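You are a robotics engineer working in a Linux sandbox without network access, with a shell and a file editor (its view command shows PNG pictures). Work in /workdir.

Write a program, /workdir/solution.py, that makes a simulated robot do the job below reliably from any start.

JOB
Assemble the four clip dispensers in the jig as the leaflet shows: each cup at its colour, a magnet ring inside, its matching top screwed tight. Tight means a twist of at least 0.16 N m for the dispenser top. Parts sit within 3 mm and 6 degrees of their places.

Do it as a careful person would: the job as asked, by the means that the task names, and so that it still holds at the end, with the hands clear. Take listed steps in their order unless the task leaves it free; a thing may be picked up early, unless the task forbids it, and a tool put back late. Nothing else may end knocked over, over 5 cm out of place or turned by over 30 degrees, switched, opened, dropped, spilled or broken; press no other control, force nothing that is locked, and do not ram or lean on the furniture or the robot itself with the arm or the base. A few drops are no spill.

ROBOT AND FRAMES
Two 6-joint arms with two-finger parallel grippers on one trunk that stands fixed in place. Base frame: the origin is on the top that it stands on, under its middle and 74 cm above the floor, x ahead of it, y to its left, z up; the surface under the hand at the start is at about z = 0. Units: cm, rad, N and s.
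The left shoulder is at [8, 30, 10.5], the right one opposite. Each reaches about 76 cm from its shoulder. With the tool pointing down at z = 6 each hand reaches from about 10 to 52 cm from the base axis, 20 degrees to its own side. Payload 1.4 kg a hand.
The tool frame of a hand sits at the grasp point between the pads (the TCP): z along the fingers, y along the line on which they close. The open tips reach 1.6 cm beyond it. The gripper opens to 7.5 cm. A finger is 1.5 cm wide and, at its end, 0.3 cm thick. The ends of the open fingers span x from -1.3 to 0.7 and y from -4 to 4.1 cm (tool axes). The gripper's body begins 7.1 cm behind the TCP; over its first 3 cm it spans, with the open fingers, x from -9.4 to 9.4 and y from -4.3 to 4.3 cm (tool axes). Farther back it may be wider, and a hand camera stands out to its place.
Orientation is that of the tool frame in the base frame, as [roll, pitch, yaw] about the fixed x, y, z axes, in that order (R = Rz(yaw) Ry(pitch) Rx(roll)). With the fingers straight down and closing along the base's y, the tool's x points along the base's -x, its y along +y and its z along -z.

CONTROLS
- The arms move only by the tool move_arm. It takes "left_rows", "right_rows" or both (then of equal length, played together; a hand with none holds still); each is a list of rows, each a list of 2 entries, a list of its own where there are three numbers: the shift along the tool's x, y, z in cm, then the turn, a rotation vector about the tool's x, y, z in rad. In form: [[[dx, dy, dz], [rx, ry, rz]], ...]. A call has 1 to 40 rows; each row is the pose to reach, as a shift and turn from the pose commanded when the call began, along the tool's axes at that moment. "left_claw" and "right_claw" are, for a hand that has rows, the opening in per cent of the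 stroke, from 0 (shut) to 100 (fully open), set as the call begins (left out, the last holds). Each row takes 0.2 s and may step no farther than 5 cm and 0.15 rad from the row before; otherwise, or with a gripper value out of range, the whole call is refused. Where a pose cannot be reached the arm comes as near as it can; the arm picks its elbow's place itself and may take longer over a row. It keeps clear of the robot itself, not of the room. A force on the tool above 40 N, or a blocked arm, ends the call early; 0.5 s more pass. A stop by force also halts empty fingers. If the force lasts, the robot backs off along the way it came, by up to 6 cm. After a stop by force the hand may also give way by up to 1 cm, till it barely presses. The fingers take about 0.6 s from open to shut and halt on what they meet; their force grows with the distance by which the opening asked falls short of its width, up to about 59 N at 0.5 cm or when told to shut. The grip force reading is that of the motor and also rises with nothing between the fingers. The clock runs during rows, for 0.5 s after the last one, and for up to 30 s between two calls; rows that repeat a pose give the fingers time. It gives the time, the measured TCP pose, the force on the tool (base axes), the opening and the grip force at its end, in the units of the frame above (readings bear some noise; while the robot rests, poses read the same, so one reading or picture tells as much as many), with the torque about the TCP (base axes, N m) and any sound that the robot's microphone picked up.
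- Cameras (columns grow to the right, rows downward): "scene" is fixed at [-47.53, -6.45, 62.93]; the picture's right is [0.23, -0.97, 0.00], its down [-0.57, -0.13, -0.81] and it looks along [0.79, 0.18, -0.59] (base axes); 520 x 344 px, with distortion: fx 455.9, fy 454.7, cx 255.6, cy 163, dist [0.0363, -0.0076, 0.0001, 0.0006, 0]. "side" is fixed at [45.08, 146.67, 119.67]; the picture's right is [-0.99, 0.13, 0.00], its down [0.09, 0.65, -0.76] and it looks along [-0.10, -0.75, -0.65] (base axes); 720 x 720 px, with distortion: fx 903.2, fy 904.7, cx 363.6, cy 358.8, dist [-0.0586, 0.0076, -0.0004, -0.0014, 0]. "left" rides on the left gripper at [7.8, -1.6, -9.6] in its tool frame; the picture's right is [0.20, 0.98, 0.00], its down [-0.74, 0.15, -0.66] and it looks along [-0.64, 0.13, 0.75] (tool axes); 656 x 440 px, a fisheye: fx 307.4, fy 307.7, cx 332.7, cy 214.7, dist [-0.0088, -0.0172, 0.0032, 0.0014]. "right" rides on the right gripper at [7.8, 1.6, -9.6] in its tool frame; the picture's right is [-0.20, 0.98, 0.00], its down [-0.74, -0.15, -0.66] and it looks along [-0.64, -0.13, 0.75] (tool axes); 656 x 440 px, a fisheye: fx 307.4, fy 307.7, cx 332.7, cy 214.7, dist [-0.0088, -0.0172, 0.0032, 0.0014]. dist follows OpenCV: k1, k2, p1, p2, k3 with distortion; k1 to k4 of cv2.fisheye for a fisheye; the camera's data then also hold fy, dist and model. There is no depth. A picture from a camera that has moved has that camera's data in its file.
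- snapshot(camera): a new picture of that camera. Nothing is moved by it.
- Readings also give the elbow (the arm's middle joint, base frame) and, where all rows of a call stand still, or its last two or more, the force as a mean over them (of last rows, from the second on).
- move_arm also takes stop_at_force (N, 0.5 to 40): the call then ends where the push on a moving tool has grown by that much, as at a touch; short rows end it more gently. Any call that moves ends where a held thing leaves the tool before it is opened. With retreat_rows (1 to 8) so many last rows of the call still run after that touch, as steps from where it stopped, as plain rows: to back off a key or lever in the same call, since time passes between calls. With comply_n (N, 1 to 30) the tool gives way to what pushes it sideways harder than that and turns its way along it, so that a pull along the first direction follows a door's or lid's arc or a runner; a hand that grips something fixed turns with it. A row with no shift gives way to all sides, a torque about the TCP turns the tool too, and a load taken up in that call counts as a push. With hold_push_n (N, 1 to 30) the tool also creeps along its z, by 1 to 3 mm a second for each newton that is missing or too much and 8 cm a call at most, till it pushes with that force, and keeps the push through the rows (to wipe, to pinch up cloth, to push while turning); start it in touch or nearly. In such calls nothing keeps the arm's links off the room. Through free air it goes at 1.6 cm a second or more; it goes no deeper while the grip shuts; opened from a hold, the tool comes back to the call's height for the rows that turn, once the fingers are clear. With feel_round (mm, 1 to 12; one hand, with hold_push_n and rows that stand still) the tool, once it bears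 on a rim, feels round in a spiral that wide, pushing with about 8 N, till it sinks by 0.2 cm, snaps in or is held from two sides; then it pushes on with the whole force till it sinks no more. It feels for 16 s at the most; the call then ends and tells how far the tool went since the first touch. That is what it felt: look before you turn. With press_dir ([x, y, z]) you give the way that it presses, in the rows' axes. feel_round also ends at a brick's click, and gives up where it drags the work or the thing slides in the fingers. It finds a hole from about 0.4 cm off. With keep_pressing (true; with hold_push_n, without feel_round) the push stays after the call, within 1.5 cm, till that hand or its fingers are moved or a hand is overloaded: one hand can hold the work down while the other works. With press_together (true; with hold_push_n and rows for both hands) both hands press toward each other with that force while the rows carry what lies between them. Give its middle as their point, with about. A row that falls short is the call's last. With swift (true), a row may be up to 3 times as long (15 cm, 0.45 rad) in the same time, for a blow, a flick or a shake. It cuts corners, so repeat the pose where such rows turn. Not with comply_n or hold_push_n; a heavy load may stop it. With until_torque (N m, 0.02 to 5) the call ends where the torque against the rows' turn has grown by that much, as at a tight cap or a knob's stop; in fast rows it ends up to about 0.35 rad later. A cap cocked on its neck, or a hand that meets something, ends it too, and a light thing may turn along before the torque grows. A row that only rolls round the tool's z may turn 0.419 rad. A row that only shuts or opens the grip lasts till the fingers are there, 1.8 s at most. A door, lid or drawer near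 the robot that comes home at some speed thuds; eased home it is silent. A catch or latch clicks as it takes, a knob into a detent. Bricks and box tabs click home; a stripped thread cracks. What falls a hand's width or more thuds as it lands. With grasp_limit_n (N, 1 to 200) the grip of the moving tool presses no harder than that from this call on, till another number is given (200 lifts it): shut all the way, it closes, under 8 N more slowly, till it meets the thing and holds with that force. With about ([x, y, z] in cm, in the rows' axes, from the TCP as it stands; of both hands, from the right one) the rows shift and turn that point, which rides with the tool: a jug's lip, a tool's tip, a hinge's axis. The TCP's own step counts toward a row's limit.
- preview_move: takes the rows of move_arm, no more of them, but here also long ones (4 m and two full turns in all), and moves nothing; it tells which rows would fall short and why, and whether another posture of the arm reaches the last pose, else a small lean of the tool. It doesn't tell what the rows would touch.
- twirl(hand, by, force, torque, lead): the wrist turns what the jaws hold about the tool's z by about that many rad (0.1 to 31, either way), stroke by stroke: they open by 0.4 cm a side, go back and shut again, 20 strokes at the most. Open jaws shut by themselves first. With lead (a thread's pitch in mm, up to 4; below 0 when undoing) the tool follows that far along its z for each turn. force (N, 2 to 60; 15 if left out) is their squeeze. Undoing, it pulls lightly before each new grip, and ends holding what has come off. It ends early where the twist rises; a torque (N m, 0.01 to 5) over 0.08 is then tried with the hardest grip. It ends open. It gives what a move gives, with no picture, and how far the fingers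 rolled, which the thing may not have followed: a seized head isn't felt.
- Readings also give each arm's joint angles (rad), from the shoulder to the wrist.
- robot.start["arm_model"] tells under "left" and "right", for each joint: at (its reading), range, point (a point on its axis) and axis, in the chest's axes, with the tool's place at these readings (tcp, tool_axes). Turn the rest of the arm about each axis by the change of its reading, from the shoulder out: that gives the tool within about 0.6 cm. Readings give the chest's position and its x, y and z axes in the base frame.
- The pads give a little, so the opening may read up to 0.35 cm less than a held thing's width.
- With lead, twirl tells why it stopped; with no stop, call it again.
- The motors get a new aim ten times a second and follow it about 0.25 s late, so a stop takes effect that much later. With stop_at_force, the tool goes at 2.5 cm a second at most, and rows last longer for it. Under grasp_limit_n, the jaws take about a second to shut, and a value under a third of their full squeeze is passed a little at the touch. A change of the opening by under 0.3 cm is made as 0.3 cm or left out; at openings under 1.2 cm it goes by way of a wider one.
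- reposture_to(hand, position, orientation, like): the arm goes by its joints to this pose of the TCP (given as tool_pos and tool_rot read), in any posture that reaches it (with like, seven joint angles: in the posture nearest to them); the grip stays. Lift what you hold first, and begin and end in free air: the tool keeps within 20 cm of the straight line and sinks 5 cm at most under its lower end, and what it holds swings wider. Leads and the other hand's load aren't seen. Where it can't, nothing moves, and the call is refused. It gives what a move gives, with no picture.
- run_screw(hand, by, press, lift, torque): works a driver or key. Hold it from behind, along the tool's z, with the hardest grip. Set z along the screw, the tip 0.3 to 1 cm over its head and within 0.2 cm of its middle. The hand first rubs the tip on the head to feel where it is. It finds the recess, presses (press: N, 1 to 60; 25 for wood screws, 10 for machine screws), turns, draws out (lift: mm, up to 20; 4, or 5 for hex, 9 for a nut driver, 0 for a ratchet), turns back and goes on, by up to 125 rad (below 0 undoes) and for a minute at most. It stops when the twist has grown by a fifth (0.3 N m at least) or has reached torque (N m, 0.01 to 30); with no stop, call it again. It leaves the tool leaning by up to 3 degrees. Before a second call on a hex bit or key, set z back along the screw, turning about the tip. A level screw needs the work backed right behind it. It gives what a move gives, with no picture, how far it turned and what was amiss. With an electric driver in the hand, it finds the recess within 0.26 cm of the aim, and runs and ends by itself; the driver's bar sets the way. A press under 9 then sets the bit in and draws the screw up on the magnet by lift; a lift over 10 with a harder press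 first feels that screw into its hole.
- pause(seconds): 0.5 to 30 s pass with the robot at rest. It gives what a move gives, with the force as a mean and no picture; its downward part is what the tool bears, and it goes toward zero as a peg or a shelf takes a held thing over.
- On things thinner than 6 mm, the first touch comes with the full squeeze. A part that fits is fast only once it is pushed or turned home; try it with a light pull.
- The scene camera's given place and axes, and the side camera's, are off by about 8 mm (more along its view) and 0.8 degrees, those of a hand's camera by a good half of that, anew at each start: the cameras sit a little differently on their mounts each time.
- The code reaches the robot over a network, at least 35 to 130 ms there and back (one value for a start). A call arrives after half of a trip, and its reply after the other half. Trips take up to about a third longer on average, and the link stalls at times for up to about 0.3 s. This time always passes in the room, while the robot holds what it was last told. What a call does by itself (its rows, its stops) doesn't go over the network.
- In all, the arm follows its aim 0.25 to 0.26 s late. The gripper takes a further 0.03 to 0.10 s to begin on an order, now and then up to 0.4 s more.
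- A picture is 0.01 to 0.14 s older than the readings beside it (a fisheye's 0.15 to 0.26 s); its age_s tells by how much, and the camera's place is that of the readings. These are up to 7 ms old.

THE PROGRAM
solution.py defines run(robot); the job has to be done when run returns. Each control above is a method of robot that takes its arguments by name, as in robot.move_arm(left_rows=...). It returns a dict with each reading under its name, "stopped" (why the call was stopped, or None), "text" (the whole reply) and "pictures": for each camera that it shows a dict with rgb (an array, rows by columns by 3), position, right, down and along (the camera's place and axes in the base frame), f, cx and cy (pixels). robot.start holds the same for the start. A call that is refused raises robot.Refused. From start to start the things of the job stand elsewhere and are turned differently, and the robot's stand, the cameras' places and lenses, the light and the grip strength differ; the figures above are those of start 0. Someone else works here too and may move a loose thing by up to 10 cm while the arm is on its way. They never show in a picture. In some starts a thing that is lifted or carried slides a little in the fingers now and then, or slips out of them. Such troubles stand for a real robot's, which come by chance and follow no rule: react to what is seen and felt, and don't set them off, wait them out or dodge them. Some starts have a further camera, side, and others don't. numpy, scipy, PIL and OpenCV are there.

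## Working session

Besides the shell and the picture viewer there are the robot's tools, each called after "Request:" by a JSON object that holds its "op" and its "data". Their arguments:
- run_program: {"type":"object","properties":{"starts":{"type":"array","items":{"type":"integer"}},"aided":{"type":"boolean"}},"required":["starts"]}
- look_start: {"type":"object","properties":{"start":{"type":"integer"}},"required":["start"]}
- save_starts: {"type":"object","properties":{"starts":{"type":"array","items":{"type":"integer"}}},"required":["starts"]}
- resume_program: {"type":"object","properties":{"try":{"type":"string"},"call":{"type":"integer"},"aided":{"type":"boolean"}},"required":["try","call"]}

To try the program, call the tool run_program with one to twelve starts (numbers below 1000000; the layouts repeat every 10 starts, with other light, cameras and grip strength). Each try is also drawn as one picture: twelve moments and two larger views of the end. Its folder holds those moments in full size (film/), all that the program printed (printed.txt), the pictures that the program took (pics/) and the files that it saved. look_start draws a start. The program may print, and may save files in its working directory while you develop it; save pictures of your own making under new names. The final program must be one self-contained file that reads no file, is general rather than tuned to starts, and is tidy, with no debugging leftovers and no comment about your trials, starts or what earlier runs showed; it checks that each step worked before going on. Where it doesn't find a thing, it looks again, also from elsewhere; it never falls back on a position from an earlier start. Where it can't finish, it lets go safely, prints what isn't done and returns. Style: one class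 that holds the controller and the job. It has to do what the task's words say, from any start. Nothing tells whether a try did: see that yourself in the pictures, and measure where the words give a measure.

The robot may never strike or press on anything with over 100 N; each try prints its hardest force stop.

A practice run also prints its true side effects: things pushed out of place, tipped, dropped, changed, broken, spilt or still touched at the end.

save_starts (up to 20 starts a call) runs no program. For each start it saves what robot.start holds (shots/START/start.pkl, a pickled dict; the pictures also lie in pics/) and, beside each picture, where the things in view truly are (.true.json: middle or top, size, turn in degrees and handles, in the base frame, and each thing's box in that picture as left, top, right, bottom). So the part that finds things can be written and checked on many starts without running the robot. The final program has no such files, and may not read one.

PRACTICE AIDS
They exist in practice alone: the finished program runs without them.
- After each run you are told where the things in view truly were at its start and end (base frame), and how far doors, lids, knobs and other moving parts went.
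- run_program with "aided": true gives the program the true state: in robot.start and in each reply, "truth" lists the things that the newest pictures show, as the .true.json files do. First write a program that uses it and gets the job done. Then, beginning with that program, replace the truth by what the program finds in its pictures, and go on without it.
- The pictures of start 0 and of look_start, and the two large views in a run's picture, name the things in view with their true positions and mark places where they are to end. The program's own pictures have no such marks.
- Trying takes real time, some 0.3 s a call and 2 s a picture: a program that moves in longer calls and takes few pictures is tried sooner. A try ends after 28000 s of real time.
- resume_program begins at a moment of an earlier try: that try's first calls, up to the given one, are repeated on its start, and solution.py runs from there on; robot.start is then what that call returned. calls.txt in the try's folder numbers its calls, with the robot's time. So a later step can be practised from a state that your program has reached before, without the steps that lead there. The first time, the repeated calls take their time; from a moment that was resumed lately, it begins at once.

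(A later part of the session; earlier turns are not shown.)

```bash
cd /workdir && sed -n 1,290p src/b_ctrl.py
```

```text
class DispenserJob:
    """The controller of both arms, and the job."""

    def __init__(self, robot):
        self.robot = robot
        self.left, self.right = (self.new_hand(name) for name in ("left", "right"))
        self.jig = self.board = None
        self.order = COLOURS
        self.loose = []
        self.placed = {}
        self.done = set()
        self.tried = []
        self.fallen = set()
        self.missed_at = self.dropped = None
        self.trouble = "no step made progress"
        self.take_readings(robot.start)

    def new_hand(self, name):
        start = self.robot.start
        model, chest = start["arm_model"][name], frame_of(start["chest axes"], start["chest position"])
        axes = np.array(model["axis"])[JOINTS] @ chest[:3, :3].T
        hand = Record(name=name, axes=axes / norm(axes, axis=1, keepdims=True),
                      points=carried(chest, model["point"])[JOINTS],
                      tool=chest @ frame_of(model["tool_axes"], model["tcp"]),
                      reference=np.array(model["at"])[JOINTS], limits=np.array(model["range"])[JOINTS],
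                      side=1 if name == "left" else -1, skew=np.eye(4), trusted=np.eye(4),
                      held=None, ready=False)
        picture = start["pictures"][name]
        hand.mount = inv(hand.tool) @ frame_of([picture[key] for key in ("right", "down", "along")],
                                               picture["position"])
        return hand

    # ------------------------------------------------------------------------ motors

    def take_readings(self, reply):
        self.reply = reply
        for hand in (self.left, self.right):
            hand.angles = np.array(reply[hand.name + "_joint angles"])[JOINTS]
            hand.width = reply[hand.name + "_gripper_width"]

    def tool(self, hand):
        """Where the tool truly is, as far as the last picture tells."""
        return forward(hand, hand.angles, hand.skew)

    def anchor(self, hand):
        """Command the arm to where it stands, so that its command is known again."""
        hand.aim = np.clip(hand.angles, hand.limits[:, 0] + 0.02, hand.limits[:, 1] - 0.02)
        hand.command = forward(hand, hand.aim)
        with suppress(self.robot.Refused):
            self.take_readings(self.robot.reposture_to(
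                hand=hand.name, position=hand.command[:3, 3].tolist(),
                orientation=Rotation.from_matrix(hand.command[:3, :3]).as_euler("xyz").tolist(),
                like=list(self.reply[hand.name + "_joint angles"])))

    def play(self, hand, aims, opening=None, **options):
        """Send the motors through these joint aims, a row each; False if until_torque ends it."""
        rows, last = [], hand.command
        aims = np.clip(aims, hand.limits[:, 0] + 0.005, hand.limits[:, 1] - 0.005)
        for aim in aims:
            goal = forward(hand, aim)
            step = difference(goal, last)
            count = int(max(norm(step[:3]) / 4.5, norm(step[3:]) / 0.135)) + 1
            rows += [nudged(last, step * (k + 1) / count) for k in range(count)]
            last = goal
        if opening is not None:
            options[hand.name + "_claw"] = float(np.clip(100 * opening / STROKE, 0, 100))
        for first in range(0, len(rows), 40):
            options[hand.name + "_rows"] = rows_to(rows[first:first + 40], hand.command)
            self.take_readings(self.robot.move_arm(**options))
            reason = self.reply["stopped"]
            if reason or "out of reach" in self.reply["text"]:
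                trace('STOP', reason, '|', self.reply['text'][:250].replace('\n', ' '), self.reply[hand.name + '_ft_torque'], self.reply.get('sound'))  #D
                self.anchor(hand)
                if "until_torque" in options and any(word in str(reason) for word in ("torque", "twist")):
                    return False
                raise Trouble(f"the {hand.name} arm was stopped: {reason or 'out of reach'}")
            hand.command = rows[first:first + 40][-1]
        hand.aim = aims[-1]
        return True

    def lead(self, hand, angles, way):
        """How far each aim has to run ahead for its joint to turn this way."""
        reach = norm(forward(hand, angles)[:2, 3] - hand.points[0, :2])
        back, ahead = LAG + reach * LAG_PER_REACH
        return np.where(way > 0, ahead, -back) * (way != 0)

    def aims_along(self, hand, path):
        """Aims that lead the joints along a path of readings, each ahead by its joint's friction."""
        aims, lead, turned = [], np.zeros(6), hand.angles
        for angles in path:
            moving = abs(angles - turned) > 0.001
            lead = np.where(moving, self.lead(hand, angles, angles - turned), lead)
            turned = np.where(moving, angles, turned)
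            aims.append(angles + lead)
        return aims + [aims[-1]] * 2

    def follow(self, hand, path, relax=True, **options):
        self.play(hand, self.aims_along(hand, path) + [path[-1]] * relax, **options)

    def grip(self, hand, opening, **options):
        self.play(hand, [hand.aim], opening, **options)

    def trim(self, hand, steps):
        """Turn some joints a little and leave the others stuck in their friction."""
        way = np.sign(steps)
        ahead = np.maximum(way * (hand.aim - hand.angles), way * self.lead(hand, hand.angles, way))
        start = np.where(way, hand.angles + way * ahead, hand.aim)
        self.play(hand, [start + steps * share for share in (0.3, 0.7, 1, 1)])

    # ------------------------------------------------------------------------ ways

    def solve(self, hand, goal, seed):
        """The joint readings at which the tool is truly at the goal, and how far out of range they are."""
        if seed is None:
            bearing = self.bearing(hand, goal)
            seed = (-hand.side * bearing, 0.5, 1.4, 1.1, 1.57, hand.side * wrapped(yaw_of(goal) - bearing))
        angles = inverse(hand, goal, seed, hand.skew)
        if angles is None or angles[2] < 0.45:
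            return None, 0.12
        return angles, 0.025 + max(*(hand.limits[:, 0] - angles), *(angles - hand.limits[:, 1]))

    def posture(self, hand, goal, seed=None):
        angles, excess = self.solve(hand, goal, seed)
        return None if excess > 0 else angles

    def leaning(self, hand, goal, seed=None):
        """As posture, but with the fingers swung outward as far as the wrist's range asks."""
        bearing, lean = self.bearing(hand, goal), 0
        for _ in range(12):
            turn = lean * np.array([0, 0, 0, np.sin(bearing), -np.cos(bearing), 0])
            angles, excess = self.solve(hand, nudged(goal, turn), seed)
            if excess <= 0:
                return angles if lean < 0.5 else None
            lean += 0.003 + 0.4 * excess
        return None

    def bearing(self, hand, frame):
        return np.arctan2(*(frame[:3, 3] - hand.points[0])[1::-1])

    def line(self, hand, angles, goal, pace=3.0):
        """Postures along the straight way from these angles to the goal, or None."""
        start, path = forward(hand, angles, hand.skew), []
        step = difference(goal, start)
        for share in eased(max(norm(step[:3]), 30 * norm(step[3:])), pace):
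            angles = self.leaning(hand, nudged(start, step * share), angles)
            if angles is None:
                return None
            path.append(angles)
        return path

    def swing(self, hand, start, end):
        """Postures from start to end with the joints turning evenly and the height kept even."""
        first, last = (forward(hand, angles, hand.skew) for angles in (start, end))
        path = []
        for share in eased(max(apart(first, last), 30 * abs(end - start).max()), 3.0):
            angles = start + share * (end - start)
            tool = forward(hand, angles, hand.skew)
            tool[2, 3] = first[2, 3] + share * (last[2, 3] - first[2, 3])
            level = self.leaning(hand, tool, angles)
            path.append(angles if level is None else level)
        return path

    def hull(self, hand, angles, width):
        """Balls that fill the arm, the hand and its load: centres and radii."""
        tool, links = chain(hand, angles, hand.skew)
        elbow, wrist = (carried(links[k], hand.points[k]) for k in (2, 3))
        motor = carried(links[4], hand.points[4] + 2.8 * hand.side * hand.axes[4])
        fine = np.vstack(finger_points(width))
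        fine = np.vstack([fine, (fine[::2] + fine[1::2]) / 2])
        if hand.held:
            fine = np.vstack([fine, carried(hand.held.pose, hand.held.outline.points[::4])])
        centres = np.vstack([carried(tool, np.vstack([fine, BODY[:, :3], hand.mount[:3, 3] - hand.mount[:3, 2]])),
                             motor, np.linspace(wrist, elbow, 5)])
        return centres, np.r_[np.zeros(len(fine)), BODY[:, 3], 2.4, 4.5, np.full(5, 3.5)]

    def clearance(self, hand, angles, width, ignore=None):
        """The least distance from this posture to the room and to the parts that are not at ignore."""
        points, radii = self.hull(hand, angles, width)
        gaps = [points[:, 2] + 1.0 * (radii == 0), trunk_distance(points) - 1]
        gaps += [part_distance(part, points) for part in self.parts()
                 if ignore is None or apart(part.pose, ignore) > 1]
        if self.jig:
            gaps += [jig_distance(self.jig.pose, points), carried(inv(self.jig.pose), points)[:, 1] - WALL_Y]
        if self.board is not None:
            gaps.append(board_distance(self.board, points) - 0.5)
        return (np.min(gaps, axis=0) - radii).min()

    def barred(self, hand, tool):
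        """Whether the robot would refuse this pose as too near to its own body."""
        angles = self.posture(hand, tool)
        points, radii = self.hull(hand, angles, STROKE)
        if (trunk_distance(points) - radii).min() > 4.5:
            return False
        read = forward(hand, angles)
        way = [tool_pose((24, 12 * hand.side, 16), np.clip(yaw_of(read), -1.3, 1.3), WORK_TILT),
               backed(read, 5), raised(read, -0.7)]
        return "robot's body" in self.robot.preview_move(**{hand.name + "_rows": rows_to(way, hand.command)})["text"]

    def lifted(self, hand, angles, height):
        """The posture drawn back along the fingers toward this height, as far as the arm reaches."""
        tool = forward(hand, angles, hand.skew)
        for distance in np.arange((tool[2, 3] - height) / tool[2, 2], 0.5, -1.5):
            higher = self.leaning(hand, backed(tool, distance), angles)
            if higher is not None:
                return higher
        return angles

    def routes(self, hand, end):
        """Ways to a posture, the lowest and most direct first."""
        # An empty hand passes over any part that may have been moved; a load is carried low.
        lowest = 2.8 + hand.held.pose[2, 3] if hand.held else 8.3
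        for height, radius in product(lowest + np.array([0, 2, 4, 6, 8, 11, 15]), (None, 27)):
            up, over = (self.lifted(hand, angles, height) for angles in (hand.angles, end))
            stations = [up, over]
            if radius:
                for angles in (up, over):
                    tool = forward(hand, angles, hand.skew)
                    bearing = self.bearing(hand, tool)
                    tool[:2, 3] = hand.points[0, :2] + radius * np.array([np.cos(bearing), np.sin(bearing)])
                    tool[2, 3] = max(height, tool[2, 3])
                    stations.insert(-1, self.leaning(hand, tool, angles))
            if any(station is None for station in stations):
                continue
            legs = [self.swing(hand, *pair) for pair in zip(stations, stations[1:])]
            if up is not hand.angles:
                legs.insert(0, self.line(hand, hand.angles, forward(hand, up, hand.skew)))
            if over is not end:
                legs.append(self.line(hand, over, forward(hand, end, hand.skew)))
            if all(legs):
                yield sum(legs, [])

    def travel(self, hand, goal, opening=None):
        """Take the tool to the goal by a way that keeps clear of everything."""
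        end = self.leaning(hand, goal)
        if end is None or self.clearance(hand, end, hand.width) < -0.5:
            raise Trouble(f"the {hand.name} arm does not reach")
        width = max(hand.width, opening or 0)
        best, least = None, 1.2
        for path in self.routes(hand, end):
            room = np.array([self.clearance(hand, angles, width) for angles in path])
            places = np.array([forward(hand, angles, hand.skew)[:3, 3] for angles in path])
            wanted = np.minimum(*(room[k] - 0.2 + 0.25 * norm(places - places[k], axis=1) for k in (0, -1)))
            shortfall = (np.minimum(wanted, 2.0) - room).max()
            if shortfall < least:
                best, least = path, shortfall
            if shortfall <= 0:
                break
        if best is None:
            raise Trouble(f"the {hand.name} arm has no free way")
        trace('travel', hand.name, goal[:3, 3], len(best), 'short', least, 'zmax', max(forward(hand, a)[2, 3] for a in best))  #D
        self.follow(hand, best, opening=opening)

    def resting(self, hand):
        return not hand.held and norm(self.tool(hand)[:3, 3] - RESTS[hand.name][0]) < 4

    def park(self, hand):
        """Take an arm to its rest, where it is out of the other's way."""
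        if not self.resting(hand):
            self.travel(hand, tool_pose(*RESTS[hand.name]), None if hand.held else STROKE)

    def make_way_for(self, hand):
        self.park(self.right if hand is self.left else self.left)

    def move(self, hand, goal, pace=2.0, **options):
        path = self.line(hand, hand.angles, goal, pace)
        if path is None:
            raise Trouble(f"the {hand.name} arm does not reach")
        self.follow(hand, path, **options)

    # ------------------------------------------------------------------------ looking

    def parts(self):
        return self.loose + list(self.placed.values())

    def nearby(self, view):
        """The parts near the camera that no top hides."""
        camera = (view.tool @ view.mount)[:3, 3]
        parts = self.loose + [part for (kind, slot), part in self.placed.items()
                              if kind == "top" or ("top", slot) not in self.placed]
        return [part for part in parts if norm(part.pose[:3, 3] - camera) < 30]

    def snapshot(self, hand):
        picture = self.robot.snapshot(camera=hand.name)["pictures"][hand.name]
        return Record(picture=picture, angles=hand.angles.copy(), width=hand.width)

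    def prepare(self, hand, view):
        view.masks, view.slopes = tints_of(view.picture["rgb"])
        view.hidden = hidden_mask(view.picture, hand.mount, view.width)
```

```bash
cd /workdir && sed -n 290,570p src/b_ctrl.py
```

```text
        view.hidden = hidden_mask(view.picture, hand.mount, view.width)
        view.mount, view.tool = hand.mount, forward(hand, view.angles, hand.skew)
        return view

    def adopt(self, hand, view, tool):
        """Take a fitted tool pose as the truth about this arm's readings."""
        read, links = chain(hand, view.angles, np.eye(4))
        view.tool, hand.skew = tool, inv(links[5]) @ tool @ inv(read) @ links[5]

    def calibrate_mount(self, hand, views):
        """Shift the camera on the hand so that the fingertips appear where they are seen."""
        pictures = [self.robot.start["pictures"][hand.name]] + [view.picture for view in views]
        lines = sight_lines(pictures[0], hand.mount, find_fingertips(pictures))
        span = STROKE + 2 * FINGERTIP[1]
        depths = np.linalg.lstsq(np.c_[-lines[0], lines[1]], (0, span, 0), rcond=None)[0]
        position = np.array([FINGERTIP[0], 0, FINGERTIP[2]]) - depths @ lines / 2
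        trace('mount', position)  #D
        if norm(position - hand.mount[:3, 3]) > 2.5:
            return False
        hand.mount[:3, 3] = position
        return True

    def locate_jig(self, hand, view):
        """Find the jig by its labels and, from it, how far off this arm's readings are."""
        labels = find_labels(view)
        if labels is None:
            return False
        order, pixels = zip(*labels)
        places = on_level(view.picture, view.tool @ view.mount, pixels, PLATE_TOP)
        along = places[0] - places[-1]
        seen = upright(*places.mean(axis=0)[:2], 0, np.arctan2(along[1], along[0])) @ pose((0, -LABEL_Y, 0))
        jig = Record(outline=jig_outline(order), doubt=np.array([3, 3, 1e-3, 1e-4, 1e-4, 0.2]))
        doubt = np.array([0.1, 0.1, 0.5, 0.05, 0.05, 0.005])
        spots = [(x, LABEL_Y, PLATE_TOP) for x in POCKETS]

        def gaps(steps):
            frame, tool = nudged(seen, steps[6:] * jig.doubt), nudged(view.tool, steps[:6] * doubt)
            return np.r_[(project(view.picture, tool @ view.mount, carried(frame, spots)) - pixels).ravel(), steps]

        steps = least_squares(gaps, np.zeros(12)).x
        jig.pose = nudged(seen, steps[6:] * jig.doubt)
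        rough = altered(view, tool=nudged(view.tool, steps[:6] * doubt))
        tool = fit_outlines(rough, [jig], doubt, (9, 6, 4, 2.5, 2.5))
        if jig.match < 0.55:
            return False
        self.order = order
        self.jig = altered(jig, pose=upright(*jig.pose[:2, 3], 0, yaw_of(jig.pose)), doubt=FIXED)
        self.adopt(hand, view, tool)
        hand.trusted = hand.skew
        return True

    def relocate(self, hand, view):
        """Find how far off an arm's readings are by trying many tilts against the known things."""
        trials = []
        for turn in product((-0.12, -0.06, 0, 0.06, 0.12), (-0.12, -0.06, 0, 0.06, 0.12), [0]):
            rough = altered(view, tool=view.tool @ view.mount @ pose(turn=turn) @ inv(view.mount))
            bodies = [self.exposed(rough, body) for body in [self.jig] + self.nearby(view)]
            tool = fit_outlines(rough, bodies, LOST, (14, 9, 5, 3, 2.5), view.tool)
            trials.append((sum(body.hits for body in bodies), bodies[0], tool))
        _, jig, tool = max(trials, key=lambda trial: trial[0])
        trace('relocate', jig.hits, jig.match, difference(tool, view.tool) * DEG, sorted(t[0] for t in trials)[-8:])  #D
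        if jig.hits < 60 or jig.match < 0.7:
            return False
        self.adopt(hand, view, tool)
        hand.trusted = hand.skew
        return True

    def square_up(self, hand, views):
        """Shift and turn the jig so that the hand's places, as seen from it, agree with the readings."""
        seen, read = (np.array([tool[:2, 3] @ (1, 1j) for tool in tools]) for tools in
                      ([view.tool for view in views], [forward(hand, view.angles) for view in views]))
        turn = np.angle(np.vdot(seen - seen.mean(), read - read.mean()))
        shift = read.mean() - seen.mean() * np.exp(1j * turn)
        change = upright(shift.real, shift.imag, 0, turn)
        self.jig.pose = change @ self.jig.pose
        return change

    def exposed(self, view, body):
        """The body with those samples of its outline that neither the jig nor another part hides."""
        points = carried(body.pose, body.outline.points)
        lines = (view.tool @ view.mount)[:3, 3] - points
        lines /= norm(lines, axis=1, keepdims=True)
        probes = np.concatenate([points + lines * distance for distance in (0.6, 1, 1.5, 2.2, 3.2, 4.5, 6, 8)])
        gaps = [jig_distance(self.jig.pose, probes)]
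        gaps += [part_distance(part, probes) for part in self.parts() if apart(part.pose, body.pose) > 1]
        return altered(body, outline=portion(body.outline, np.reshape(gaps, (-1, len(points))).min(axis=0) > 0.15))

    def register(self, hand, view):
        """Fit the camera to the jig and to the known parts together; they follow the fit.

        Only a good view of the jig changes what the next fit expects, so errors do not add up.
        """
        parts = self.nearby(view)
        jig, *trials = (self.exposed(view, body) for body in [self.jig] + parts)
        expected = forward(hand, view.angles, hand.trusted)
        self.adopt(hand, view, fit_outlines(view, [jig] + trials, DRIFT, (14, 9, 5, 3, 2.5), expected))
        view.jig = jig
        if jig.hits > 80 and jig.match > 0.75:
            hand.trusted = hand.skew
        for part in self.parts():
            part.seen = False
        for part, trial in zip(parts, trials):
            part.seen = trial.hits > np.clip(0.45 * trial.visible, 14, 30)
            part.stat = f"{trial.hits}/{trial.match:.2f}"  #D
            if trial.share > 0.3 and trial.visible > 20:
                part.trust = trial.match
            if trial.share > 0.3 and part.seen:
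                part.pose = trial.pose

    def watch_load(self, hand, view):
        """Measure how the held part sits in the fingers, and mask it for the other fits."""
        load, trials = hand.held, []
        if not self.spans(hand, load):
            raise Trouble(f"the {load.kind} has left the fingers")
        for slide in np.arange(0, 3, 0.6):
            trials.append(altered(load, pose=pose(-slide * view.tool[2, :3] * (1, 0, 1)) @ load.pose, doubt=IN_HAND))
            fit_outlines(altered(view, tool=np.eye(4)), trials[-1:], FIXED, (16, 10, 6, 4, 2.5, 2.5))
            if trials[-1].match > 0.65:
                break
        best = max(trials, key=lambda trial: trial.hits)
        trace('  load', best.hits, best.match, difference(best.pose, load.pose) * DEG, len(trials))  #D
        load.seen = best.match > 0.55
        if load.seen:
            # Distance is poorly seen, so it may change only as much as the part has moved in the picture.
            step, ray = (best.pose[:3, 3] - start[:3, 3] for start in (load.pose, hand.mount))
            ray /= norm(ray)
            limit = 1.5 * max(norm(np.cross(step, ray)) - 0.05, 0)
            load.pose = pose(ray * (np.clip(step @ ray, -limit, limit) - step @ ray)) @ best.pose
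        view.hidden = covered(view.hidden, view.picture, view.mount, [carried(load.pose, load.outline.points)])

    def look(self, hand):
        view = self.prepare(hand, self.snapshot(hand))
        if hand.held:
            self.watch_load(hand, view)
        before = view.tool  #D
        self.register(hand, view)
        if view.jig.visible > 80 and view.jig.match < 0.7 and self.relocate(hand, view):
            self.register(hand, view)
        trace('  look', f'{view.jig.hits}/{view.jig.match:.2f}', " ".join([p.kind[0] + p.tint[0] + p.stat for p in self.parts() if p.seen][:3]), difference(view.tool, before) * DEG)  #D
        if hand.held: trace('     held', hand.held.pose[:3, 3], vs_truth(self, view.tool @ hand.held.pose, hand.held.kind))  #D
        return view

    def in_sight(self, view, point):
        """Whether nothing known stands between the camera and a part around this point."""
        line = np.linspace(point, (view.tool @ view.mount)[:3, 3], 50)
        gaps = [board_distance(self.board, line) - 0.5, jig_distance(self.jig.pose, line)]
        return np.min(gaps + [part_distance(part, line) for part in self.parts()
                              if apart(part.pose, pose(point)) > 2.5]) > 0

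    def standing_parts(self, view, kind, tint):
        """Parts of this kind and tint that stand upright on the table."""
        camera = view.tool @ view.mount
        for x, y in candidates(view, kind, tint, camera[:2, 3] + 12 * camera[:2, 2], 26):
            if jig_distance(self.jig.pose, [(x, y, 0)]) < 0 or not self.in_sight(view, (x, y, HEIGHT[kind])):
                continue
            trials = [new_part(kind, tint, upright(x, y, 0, yaw))
                      for yaw in (np.arange(4) * np.pi / 8 if kind == "cup" else [0])]
            for trial in trials:
                fit_outlines(view, [trial], FIXED, (5, 3, 2.5))
            yield max(trials, key=lambda trial: trial.hits)

    def fallen_parts(self, view, kind, tint):
        """Parts of this kind and tint that rest on something in whatever pose a fall has left them."""
        stats, pixels = cv2.connectedComponentsWithStats(view.masks[tint] & (1 - view.hidden))[2:]
        for pixel in pixels[1:][stats[1:, cv2.CC_STAT_AREA] > 250]:
            for part in fallen_candidates(view, kind, tint, pixel):
                trial = self.exposed(view, part)
                fit_outlines(view, [trial], FIXED, (6, 4, 2.5, 2.5))
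                points = carried(trial.pose, part.outline.points)
                gaps = [points[:, 2], jig_distance(self.jig.pose, points), board_distance(self.board, points)]
                gaps += [part_distance(other, points) for other in self.parts() if not alike(other, trial)]
                trial.gap = np.min(gaps)  #D
                if (abs(np.min(gaps)) < 0.8 and trial.hits > 25 and self.in_sight(view, middle_of(trial))
                        and not any(alike(other, trial) for other in self.placed.values())):
                    yield altered(trial, outline=part.outline)

    def detect(self, view, kind, tint):
        """All loose parts of this kind and tint in this view, the surest first."""
        trials = list(self.standing_parts(view, kind, tint))
        if (kind, tint) in self.fallen:
            trials += self.fallen_parts(view, kind, tint)
        found = [altered(part, trust=part.match, doubt=0.3 * part.doubt) for part in trials
                 if part.match > 0.55 and part.share > 0.5 and part.hits > 20]
        found.sort(key=lambda part: -part.hits * part.match * (0.85 if part.propped else 1))
        return [part for index, part in enumerate(found) if not any(alike(part, other) for other in found[:index])]

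    def unplaced(self, kind, tint):
        """How many parts of this kind and tint have to lie on the table."""
        away = list(self.placed.values()) + [hand.held for hand in (self.left, self.right) if hand.held]
        return (4 if kind == "ring" else 1) - sum((part.kind, part.tint) == (kind, tint) for part in away)

    def lying(self, kind, tint):
        return [part for part in self.loose if (part.kind, part.tint) == (kind, tint)]

    def forget(self, part):
        self.loose = [other for other in self.loose if other is not part]

    def scan(self, view):
        """Search a view for loose parts. A part at a new place replaces the least trusted record."""
        for kind, tint in PARTS:
            count = self.unplaced(kind, tint)
            for part in self.detect(view, kind, tint)[:count] if count else []:
                known = self.lying(kind, tint)
                same = [other for other in known if alike(other, part)]
                if not same: trace('  new', kind, tint, part.pose[:2, 3], deg(yaw_of(part.pose)), 'z', part.pose[2, 3], 'lean', deg(lean_of(part.pose)), part.hits, part.match, [(k.pose[:2, 3].round().tolist(), round(k.trust, 2)) for k in known if len(known) >= count])  #D
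                if same or len(known) >= count:
                    old = min(same or known, key=lambda other: other.trust + other.seen)
                    if part.trust < old.trust - 0.1 and (old.seen or not same):
                        continue
                    self.forget(old)
                self.loose.append(part)

    def survey(self):
        """Look round with the left hand for the jig, the leaflet and the parts."""
        hand, views = self.left, []
        for index, lookout in enumerate(LOOKOUTS["left"]):
            if self.jig and index > 3:
                break
            self.travel(hand, tool_pose(*lookout), STROKE)
            views.append(self.snapshot(hand))
            if index > 0 and not self.jig and self.calibrate_mount(hand, views):
                if any(self.locate_jig(hand, self.prepare(hand, view)) for view in views):
                    for view in views:
                        self.register(hand, self.prepare(hand, view))
                    self.board = find_board(views, self.jig.pose)[0]
        if not self.jig:
            raise Trouble("the jig is not to be seen")
        for view in views:
            self.register(hand, self.prepare(hand, view))
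        change = self.square_up(hand, [view for view in views if view.jig.hits > 100])
        for view in sorted(views, key=lambda view: view.jig.hits):
            self.adopt(hand, view, change @ view.tool)
        self.board, score = find_board(views, self.jig.pose)
        trace('jig', self.jig.pose[:2, 3], deg(yaw_of(self.jig.pose)), [v.jig.hits for v in views], 'board', self.board[:2, 3], deg(yaw_of(self.board)), score)  #D
        for view in views:
            self.scan(view)
        hand.trusted, hand.ready = hand.skew, True

    def enlist_right(self):
        """Calibrate the right hand against the jig, and look at its side of the table."""
        hand, views = self.right, []
        self.make_way_for(hand)
        self.park(hand)
        for lookout in LOOKOUTS["right"]:
            self.travel(hand, tool_pose(*lookout), STROKE)
            views.append(self.snapshot(hand))
            if len(views) > 2 and self.calibrate_mount(hand, views):
                hand.ready = self.relocate(hand, self.prepare(hand, views[-1]))
            if hand.ready:
                for view in reversed(views):
                    self.register(hand, self.prepare(hand, view))
                    self.scan(view)
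                return

    def search(self, kind, tints):
        """Look round till one more loose part of this kind is seen, first where one went missing."""
        def count():
            return sum(len(self.lying(kind, tint)) for tint in tints)

        known = count()
        places = [(hand, tool_pose(*lookout)) for hand in (self.left, self.right) if hand.ready
                  for lookout in LOOKOUTS[hand.name]]
        if self.missed_at is not None:
            hand = self.right if self.right.ready and self.missed_at[1, 3] < -8 else self.left
            places.sort(key=lambda place: apart(place[1] @ pose((-5, 0, 0)), self.missed_at))
            places[:0] = [(hand, tool_pose(carried(upright(*self.missed_at[:2, 3], 13, yaw), (-6, 0, 0)), yaw))
                          for yaw in self.bearing(hand, self.missed_at) + np.array([0, -0.9, 0.9])]
        for hand, place in places:
            with suppress(Trouble):
                self.make_way_for(hand)
                self.travel(hand, place, STROKE)
                self.scan(self.look(hand))
            if count() > known:
                return
        self.fallen.update(product([kind], tints))
        raise Trouble(f"a {kind} is nowhere to be seen")
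```

```bash
cd /workdir && sed -n 1,290p src/c_job.py
```

```text
    # ------------------------------------------------------------------------ fine motion

    def correction(self, hand, goal, joints, twist):
        """Turns of these joints alone that best take the tool to the goal, and the error left."""
        tool, jacobian = jacobian_of(hand, hand.angles, hand.skew)
        error, steps = difference(goal, tool), np.zeros(6)
        weights = np.array([1, 1, 1, 1, 1, twist])
        steps[joints] = np.linalg.lstsq(jacobian[:, joints] * weights[:, None], error * weights, rcond=None)[0]
        return steps, error - jacobian @ steps

    def hover(self, hand, goal, gap):
        """The pose from which the shoulder alone lowers the tool by gap into the goal."""
        angles = self.posture(hand, goal, hand.angles)
        if angles is None:
            raise Trouble(f"the {hand.name} arm does not reach")
        angles[SHOULDER] += gap / jacobian_of(hand, angles, hand.skew)[1][2, SHOULDER]
        return forward(hand, angles, hand.skew)

    def line_up(self, hand, sight, gap, tolerance):
        """Come to hover gap over the pose that sight() measures, and trim with the wrist."""
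        goal = sight()
        for attempt in range(10):
            steps, rest = self.correction(hand, goal, [SHOULDER] + WRIST, 3)
            miss = self.correction(hand, goal, [SHOULDER], 0)[1]
            height = self.tool(hand)[2, 3] - goal[2, 3]
            trace(' line_up', attempt, 'miss', miss * DEG, 'h', height, 'rest tilt', deg(norm(rest[3:5])), deg(steps))  #D
            if norm(rest[3:5]) > 0.035 or norm(miss[:2]) > 0.9 or not 0.3 * gap < height < gap + 0.5:
                self.move(hand, self.hover(hand, goal, gap), 1.0)
            elif norm(miss[:2]) > tolerance * (1 + attempt / 8) or abs(miss[5]) > 0.02:
                steps[SHOULDER] = 0
                self.trim(hand, np.where(abs(steps) > 0.0015, steps, 0))
            else:
                return goal
            goal = sight()
        raise Trouble(f"the {hand.name} hand does not line up")

    def sink(self, hand, height, relax=True):
        """Lower the tool to this height by the shoulder alone."""
        tool, jacobian = jacobian_of(hand, hand.angles, hand.skew)
        step = np.eye(6)[SHOULDER] * (height - tool[2, 3]) / jacobian[2, SHOULDER]
        self.follow(hand, [hand.angles + share * step for share in eased(abs(height - tool[2, 3]), 0.4)], relax)

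    # ------------------------------------------------------------------------ picking

    def grasp_pose(self, part, yaw, tilt):
        """The tool's pose for taking a part, as near to this yaw and tilt as its shape and its support allow."""
        wish = inv(part.pose) @ tool_pose((0, 0, 0), yaw, tilt)
        yaw = yaw_of(wish) - (wrapped(yaw_of(wish), np.pi / 2) if part.kind == "cup" else 0)
        x, z = PAD_POINT[part.kind]
        tool = part.pose @ tool_pose(GRIP_HEIGHT[part.kind] * UP, yaw, slant_of(inv(wish))) @ pose((-x, 0, -z))
        floor = POCKET_FLOOR + MOUTH if part.kind == "ring" and part.pose[2, 3] > RING_SEAT else 0
        return raised(tool, max(0, floor + 0.15 - carried(tool, np.vstack(finger_points(open_for(part))))[:, 2].min()))

    def room_at(self, hand, tool, width, ignore):
        """The clearance at a pose and on the way down to it; -inf where the arm does not reach."""
        room, angles = np.inf, None
        for distance in (0, 2, 5):
            angles = (self.leaning if distance > 2 else self.posture)(hand, backed(tool, distance), angles)
            if angles is None:
                return -np.inf
            room = min(room, self.clearance(hand, angles, width, ignore))
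        return room

    def grasps(self, hand, part, tilts):
        """Ways to take a part, each with a cost for its slant and twist, relays and like ones that failed."""
        bearing = self.bearing(hand, part.pose)
        blocks_jig = jig_distance(self.jig.pose, [middle_of(part) * (1, 1, 0)]) < 1
        for twist, tilt in product(np.radians(np.arange(-105, 106, 15)), tilts):
            tool = self.grasp_pose(part, bearing + twist, tilt)
            if abs(wrapped(yaw_of(tool) - bearing - twist)) > np.radians(7.5):
                continue
            slant = slant_of(inv(tool) @ part.pose)
            relays = (hand is self.right or abs(slant - WORK_TILT) > 0.07) + 2 * np.sum(abs(slant) > SLANT_STAGES)
            gaps = [difference(tool, other) for name, other in self.tried if name == hand.name]
            cost = (3 * abs(slant - WORK_TILT) + 0.5 * abs(twist) + 6 * abs(tool[2, 1]) + RELAY_COST * relays
                    + sum(np.exp(-(norm(gap[:3]) / 3) ** 2 - (norm(gap[3:]) / 0.4) ** 2) for gap in gaps))
            yield Record(hand=hand, part=part, tool=tool, yaw=yaw_of(tool), tilt=tilt, cost=cost - 30 * blocks_jig[0])

    def best_grasp(self, hands, parts, tilts):
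        """The grasp that has the most room at the least cost, or None."""
        best = None
        for grasp in sorted((grasp for pair in product(hands, parts) for grasp in self.grasps(*pair, tilts)),
                            key=lambda grasp: grasp.cost):
            if best and best.cost <= grasp.cost:
                break
            grasp.room = self.room_at(grasp.hand, grasp.tool, open_for(grasp.part), grasp.part.pose)
            grasp.cost += 4 * max(1.2 - grasp.room, 0)
            if grasp.room > 0.1 and not (best and best.cost <= grasp.cost):
                grasp.cost += 5 * self.barred(grasp.hand, grasp.tool)
                best = best if best and best.cost <= grasp.cost else grasp
        return best

    def close_on(self, hand, part, yaw, tilt):
        """With the open fingers around a part: line them up, lower them and shut them."""
        def sight():
            self.look(hand)
            if not part.seen:
                raise Trouble(f"the {part.kind} is not between the fingers")
            return self.grasp_pose(part, yaw, tilt)

        goal = self.line_up(hand, sight, 0.8, 0.3 if part.kind == "cup" else 0.17)
        for _ in range(3):
            self.sink(hand, goal[2, 3])
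            goal = sight()
            trace(' at grasp', difference(goal, self.tool(hand)) * DEG)  #D
            if abs(self.tool(hand)[2, 3] - goal[2, 3]) < (0.4 if part.kind == "cup" else 0.2):
                break
        self.shut(hand, part)

    def shut(self, hand, part):
        """Grip the part; returns its pose in the tool's frame."""
        self.grip(hand, 0, grasp_limit_n=GRIP_FORCE[part.kind])
        trace(' closed', hand.width, self.reply[hand.name + '_gripper_force'])  #D
        if not self.spans(hand, part):
            raise Trouble(f"the fingers missed the {part.kind}")

    def spans(self, hand, part):
        return abs(hand.width - 2 * RADIUS[part.kind] + 0.1) < 0.45

    def seat_in_hand(self, hand, part):
        """The pose in the tool's frame of a part that the fingers have just centred."""
        seat = inv(self.tool(hand)) @ part.pose
        seat[1, 3] = 0
        return seat @ upright(0, 0, 0, yaw_of(inv(seat)))

    def take_up(self, hand, part):
        """Lift the gripped part a little and see how it sits."""
        self.forget(part)
        hand.held = new_part(part.kind, part.tint, self.seat_in_hand(hand, part))
        self.move(hand, backed(self.tool(hand), 1.6))
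        self.look(hand)

    def pick(self, parts):
        """Take that one of these parts from the table which is easiest to take."""
        grasp = self.best_grasp([hand for hand in (self.left, self.right) if hand.ready], parts, RELAY_TILTS)
        if grasp is None:
            self.missed_at = parts[0].pose
            self.forget(parts[0])
            raise Trouble(f"no {parts[0].kind} can be reached")
        hand, part, yaw, tilt = grasp.hand, grasp.part, grasp.yaw, grasp.tilt
        trace('PICK', hand.name, part.kind, part.tint, part.pose[:2, 3], 'yaw', deg(grasp.yaw), 'tilt', deg(grasp.tilt), 'room', grasp.room, 'cost', grasp.cost)  #D
        self.missed_at = part.pose
        self.tried.append((hand.name, grasp.tool))
        self.make_way_for(hand)
        self.travel(hand, backed(grasp.tool, 5), open_for(part))
        self.scan(self.look(hand))
        found = [other for other in self.loose if other.seen and alike(other, part)
                 and other.pose[:3, 2] @ part.pose[:3, 2] > 0.95]
        if not found:
            self.forget(part)
            raise Trouble(f"the {part.kind} is no longer where it was")
        part = found[0]
        goal = self.grasp_pose(part, yaw, tilt)
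        if self.room_at(hand, goal, open_for(part), part.pose) < min(grasp.room, 0.8) - 0.4:
            raise Trouble(f"something is in the way of the {part.kind}")
        self.move(hand, self.hover(hand, goal, 0.8))
        self.close_on(hand, part, yaw, tilt)
        self.take_up(hand, part)
        self.tried.clear()

    def let_go(self, hand):
        """Open the fingers a little and draw them back; returns the part, at its pose."""
        part, tool = hand.held, self.tool(hand)
        self.grip(hand, open_for(part))
        part.pose, hand.held = tool @ part.pose, None
        self.move(hand, backed(self.tool(hand), 4.5))
        return part

    # ------------------------------------------------------------------------ carrying

    def room_on_table(self, places):
        """How far these places on the table are from all that stands on it."""
        return np.min([part_distance(part, places) for part in self.parts()]
                      + [jig_distance(self.jig.pose, places), board_distance(self.board, places),
                         trunk_distance(places) - 4], axis=0)

    def detour(self, hand, goal):
        """Places to pass on the way to the goal so that the load is mostly over bare table."""
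        places = np.mgrid[:70, -50:70, :1].reshape(3, -1).T
        x, y, _ = carried(inv(self.jig.pose), places).T
        risk = np.clip((RADIUS[hand.held.kind] + 2.5 - self.room_on_table(places)) / 2, 0, 1)
        risk = np.maximum(risk, (y < 0) & (abs(x) < 22)).reshape(70, -1)

        def risk_at(spots):
            return map_coordinates(risk, [spots.real, spots.imag + 50], order=1, cval=1)

        # The arm swings about its shoulder, so legs are straight in the logarithm of the place.
        shoulder = hand.points[0] @ (1, 1j, 0)
        ends = np.array([frame[:2, 3] @ (1, 1j) for frame in (self.tool(hand) @ hand.held.pose, goal)])
        nodes = np.add.outer(np.log(np.arange(20, 45, 2.5)), 1j * hand.side * np.arange(-1.7, 1, 0.09)).ravel()
        nodes = np.r_[np.log(ends - shoulder), nodes[risk_at(shoulder + np.exp(nodes)) < 0.2]]
        legs = shoulder + np.exp(np.linspace(nodes[:, None], nodes, 24))
        costs = (abs(np.diff(legs, axis=0)) * (0.06 + risk_at((legs[1:] + legs[:-1]) / 2))).sum(axis=0)
        before = dijkstra(costs + 0.8, indices=0, return_predecessors=True)[1]
        way = [before[1]]
        while way[0] != 0:
            way.insert(0, before[way[0]])
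        return [(spot.real, spot.imag) for spot in shoulder + np.exp(nodes[way[1:]])]

    def carry_toward(self, hand, goal):
        """Bring the held part near the goal, low and over bare table, where a fall does no harm."""
        for x, y in self.detour(hand, goal):
            turn = self.bearing(hand, upright(x, y, 0)) - self.bearing(hand, goal)
            for height in (2.8, 4.8, 6.8, 8.8):
                tool = upright(x, y, height, turn) @ pose(-goal[:3, 3]) @ goal @ inv(hand.held.pose)
                angles = self.leaning(hand, tool)
                if angles is not None and self.clearance(hand, angles, hand.width) > 1.5:
                    trace(' via', x, y, height)  #D
                    self.travel(hand, tool)
                    self.look(hand)
                    break

    def spots(self, hand, lean):
        """Near places where the hand can leave its part at this lean, each with the room that it has there."""
        part, here = hand.held, self.tool(hand) @ hand.held.pose
        places = carried(self.jig.pose, [(x, y, 0) for x in range(-32, 31, 2) for y in range(-8, 23, 2)])
        room = self.room_on_table(places)
        handy = abs(norm(places[:, :2] - self.left.points[0, :2], axis=1) - 31) < 11
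        order = np.argsort(norm(places - here[:3, 3], axis=1) + 6 * np.maximum(6.5 - room, 0))
        for place, twist in product(places[order[((room > 3.5) & handy)[order]]],
                                    (0, wrapped(yaw_of(here) - self.bearing(hand, here)), -np.pi / 2, np.pi / 2)):
            spot = upright(*place, self.bearing(hand, pose(place)) + twist)
            gap = self.room_at(hand, raised(tipped(part.kind, spot, lean), 0.5) @ inv(part.pose), open_for(part), None)
            if gap > 0:
                yield spot, gap

    def free_spot(self, hand):
        """The pose in which to leave the held part, as upright as may be and easy to take again, and how it settles."""
        part, slant = hand.held, slant_of(hand.held.pose)
        for lean in np.copysign(RELEASE_LEANS, slant):
            best, least = None, np.inf
            for spot, gap in islice(self.spots(hand, lean), 40 if abs(slant - lean) < 1.1 else 0):
                settled = new_part(part.kind, part.tint, tipped(part.kind, spot, lean - wrapped(lean, np.pi / 2)))
                grasp = self.best_grasp([altered(self.left, held=None)], [settled],
                                        [WORK_TILT] if abs(lean) < 1 else RELAY_TILTS)
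                if grasp and grasp.cost + 4 * max(1 - gap, 0) < least:
                    best, least = (tipped(part.kind, spot, lean), settled), grasp.cost + 4 * max(1 - gap, 0)
                if least < 0.8:
                    break
            if best:
                return best
        raise Trouble(f"there is no free place for the {part.kind}")

    def set_down(self, hand):
        """Leave the held part on the table, where the left hand can take it better."""
        spot, settled = self.free_spot(hand)
        trace('SET DOWN', spot[:2, 3], deg(yaw_of(spot)), 'lean', deg(lean_of(spot)), 'slant', deg(slant_of(hand.held.pose)))  #D
        self.carry_toward(hand, spot)
        self.travel(hand, raised(spot, 1.5) @ inv(hand.held.pose))
        self.look(hand)
        self.move(hand, raised(spot, -0.25) @ inv(hand.held.pose), 0.5)
        trace(' down', difference(self.tool(hand) @ hand.held.pose, spot) * DEG)  #D
        shift = difference(self.let_go(hand).pose, spot) * (1, 1, 0, 0, 0, 1)
        self.loose.append(altered(settled, pose=nudged(settled.pose, shift),
                                  doubt=settled.doubt if lean_of(spot) < 1 else TUMBLED))
        self.look(hand)

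    def suits_jig(self, hand):
        """Whether the held part sits in the fingers as its assembly needs."""
        part = hand.held
        due = inv(self.grasp_pose(altered(part, pose=np.eye(4)), 0, WORK_TILT))
        middle = GRIP_HEIGHT[part.kind] * UP
        across, _, depth = carried(part.pose, middle) - carried(due, middle)
        tilt = np.arccos(np.clip(part.pose[:3, 2] @ due[:3, 2], -1, 1))
        if abs(across) > 0.3 or abs(depth) > 0.3 or tilt > 0.06: trace(' suits', across, depth, deg(tilt))  #D
        return (hand is self.left and part.seen and tilt < 0.1
                and abs(across) < 0.8 and abs(depth) < DEPTH_PLAY[part.kind])

    def check_load(self, hand):
        if not self.suits_jig(hand):
            raise Trouble(f"the {hand.held.kind} has slid in the fingers")

    # ------------------------------------------------------------------------ assembling

    def pocket(self, slot):
        return self.jig.pose @ upright(POCKETS[slot], 0, POCKET_FLOOR, -np.pi / 2)

    def over_cup(self, slot, height, yaw):
        return upright(*self.placed["cup", slot].pose[:2, 3], POCKET_FLOOR + height, yaw)

    def bring_over(self, hand, seat, height, twists):
        """Carry the held part over its seat, at the first twist that leaves the arm room; returns its yaw."""
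        def cost(index):
            angles = self.posture(hand, seat @ upright(0, 0, height, twists[index]) @ inv(hand.held.pose))
            return np.inf if angles is None else index + 4 * max(1.5 - self.clearance(hand, angles, hand.width), 0)

        twist = twists[min(range(len(twists)), key=cost)]
        trace('OVER', hand.held.kind, hand.held.tint, deg(twist))  #D
        goal = seat @ upright(0, 0, height, twist)
```

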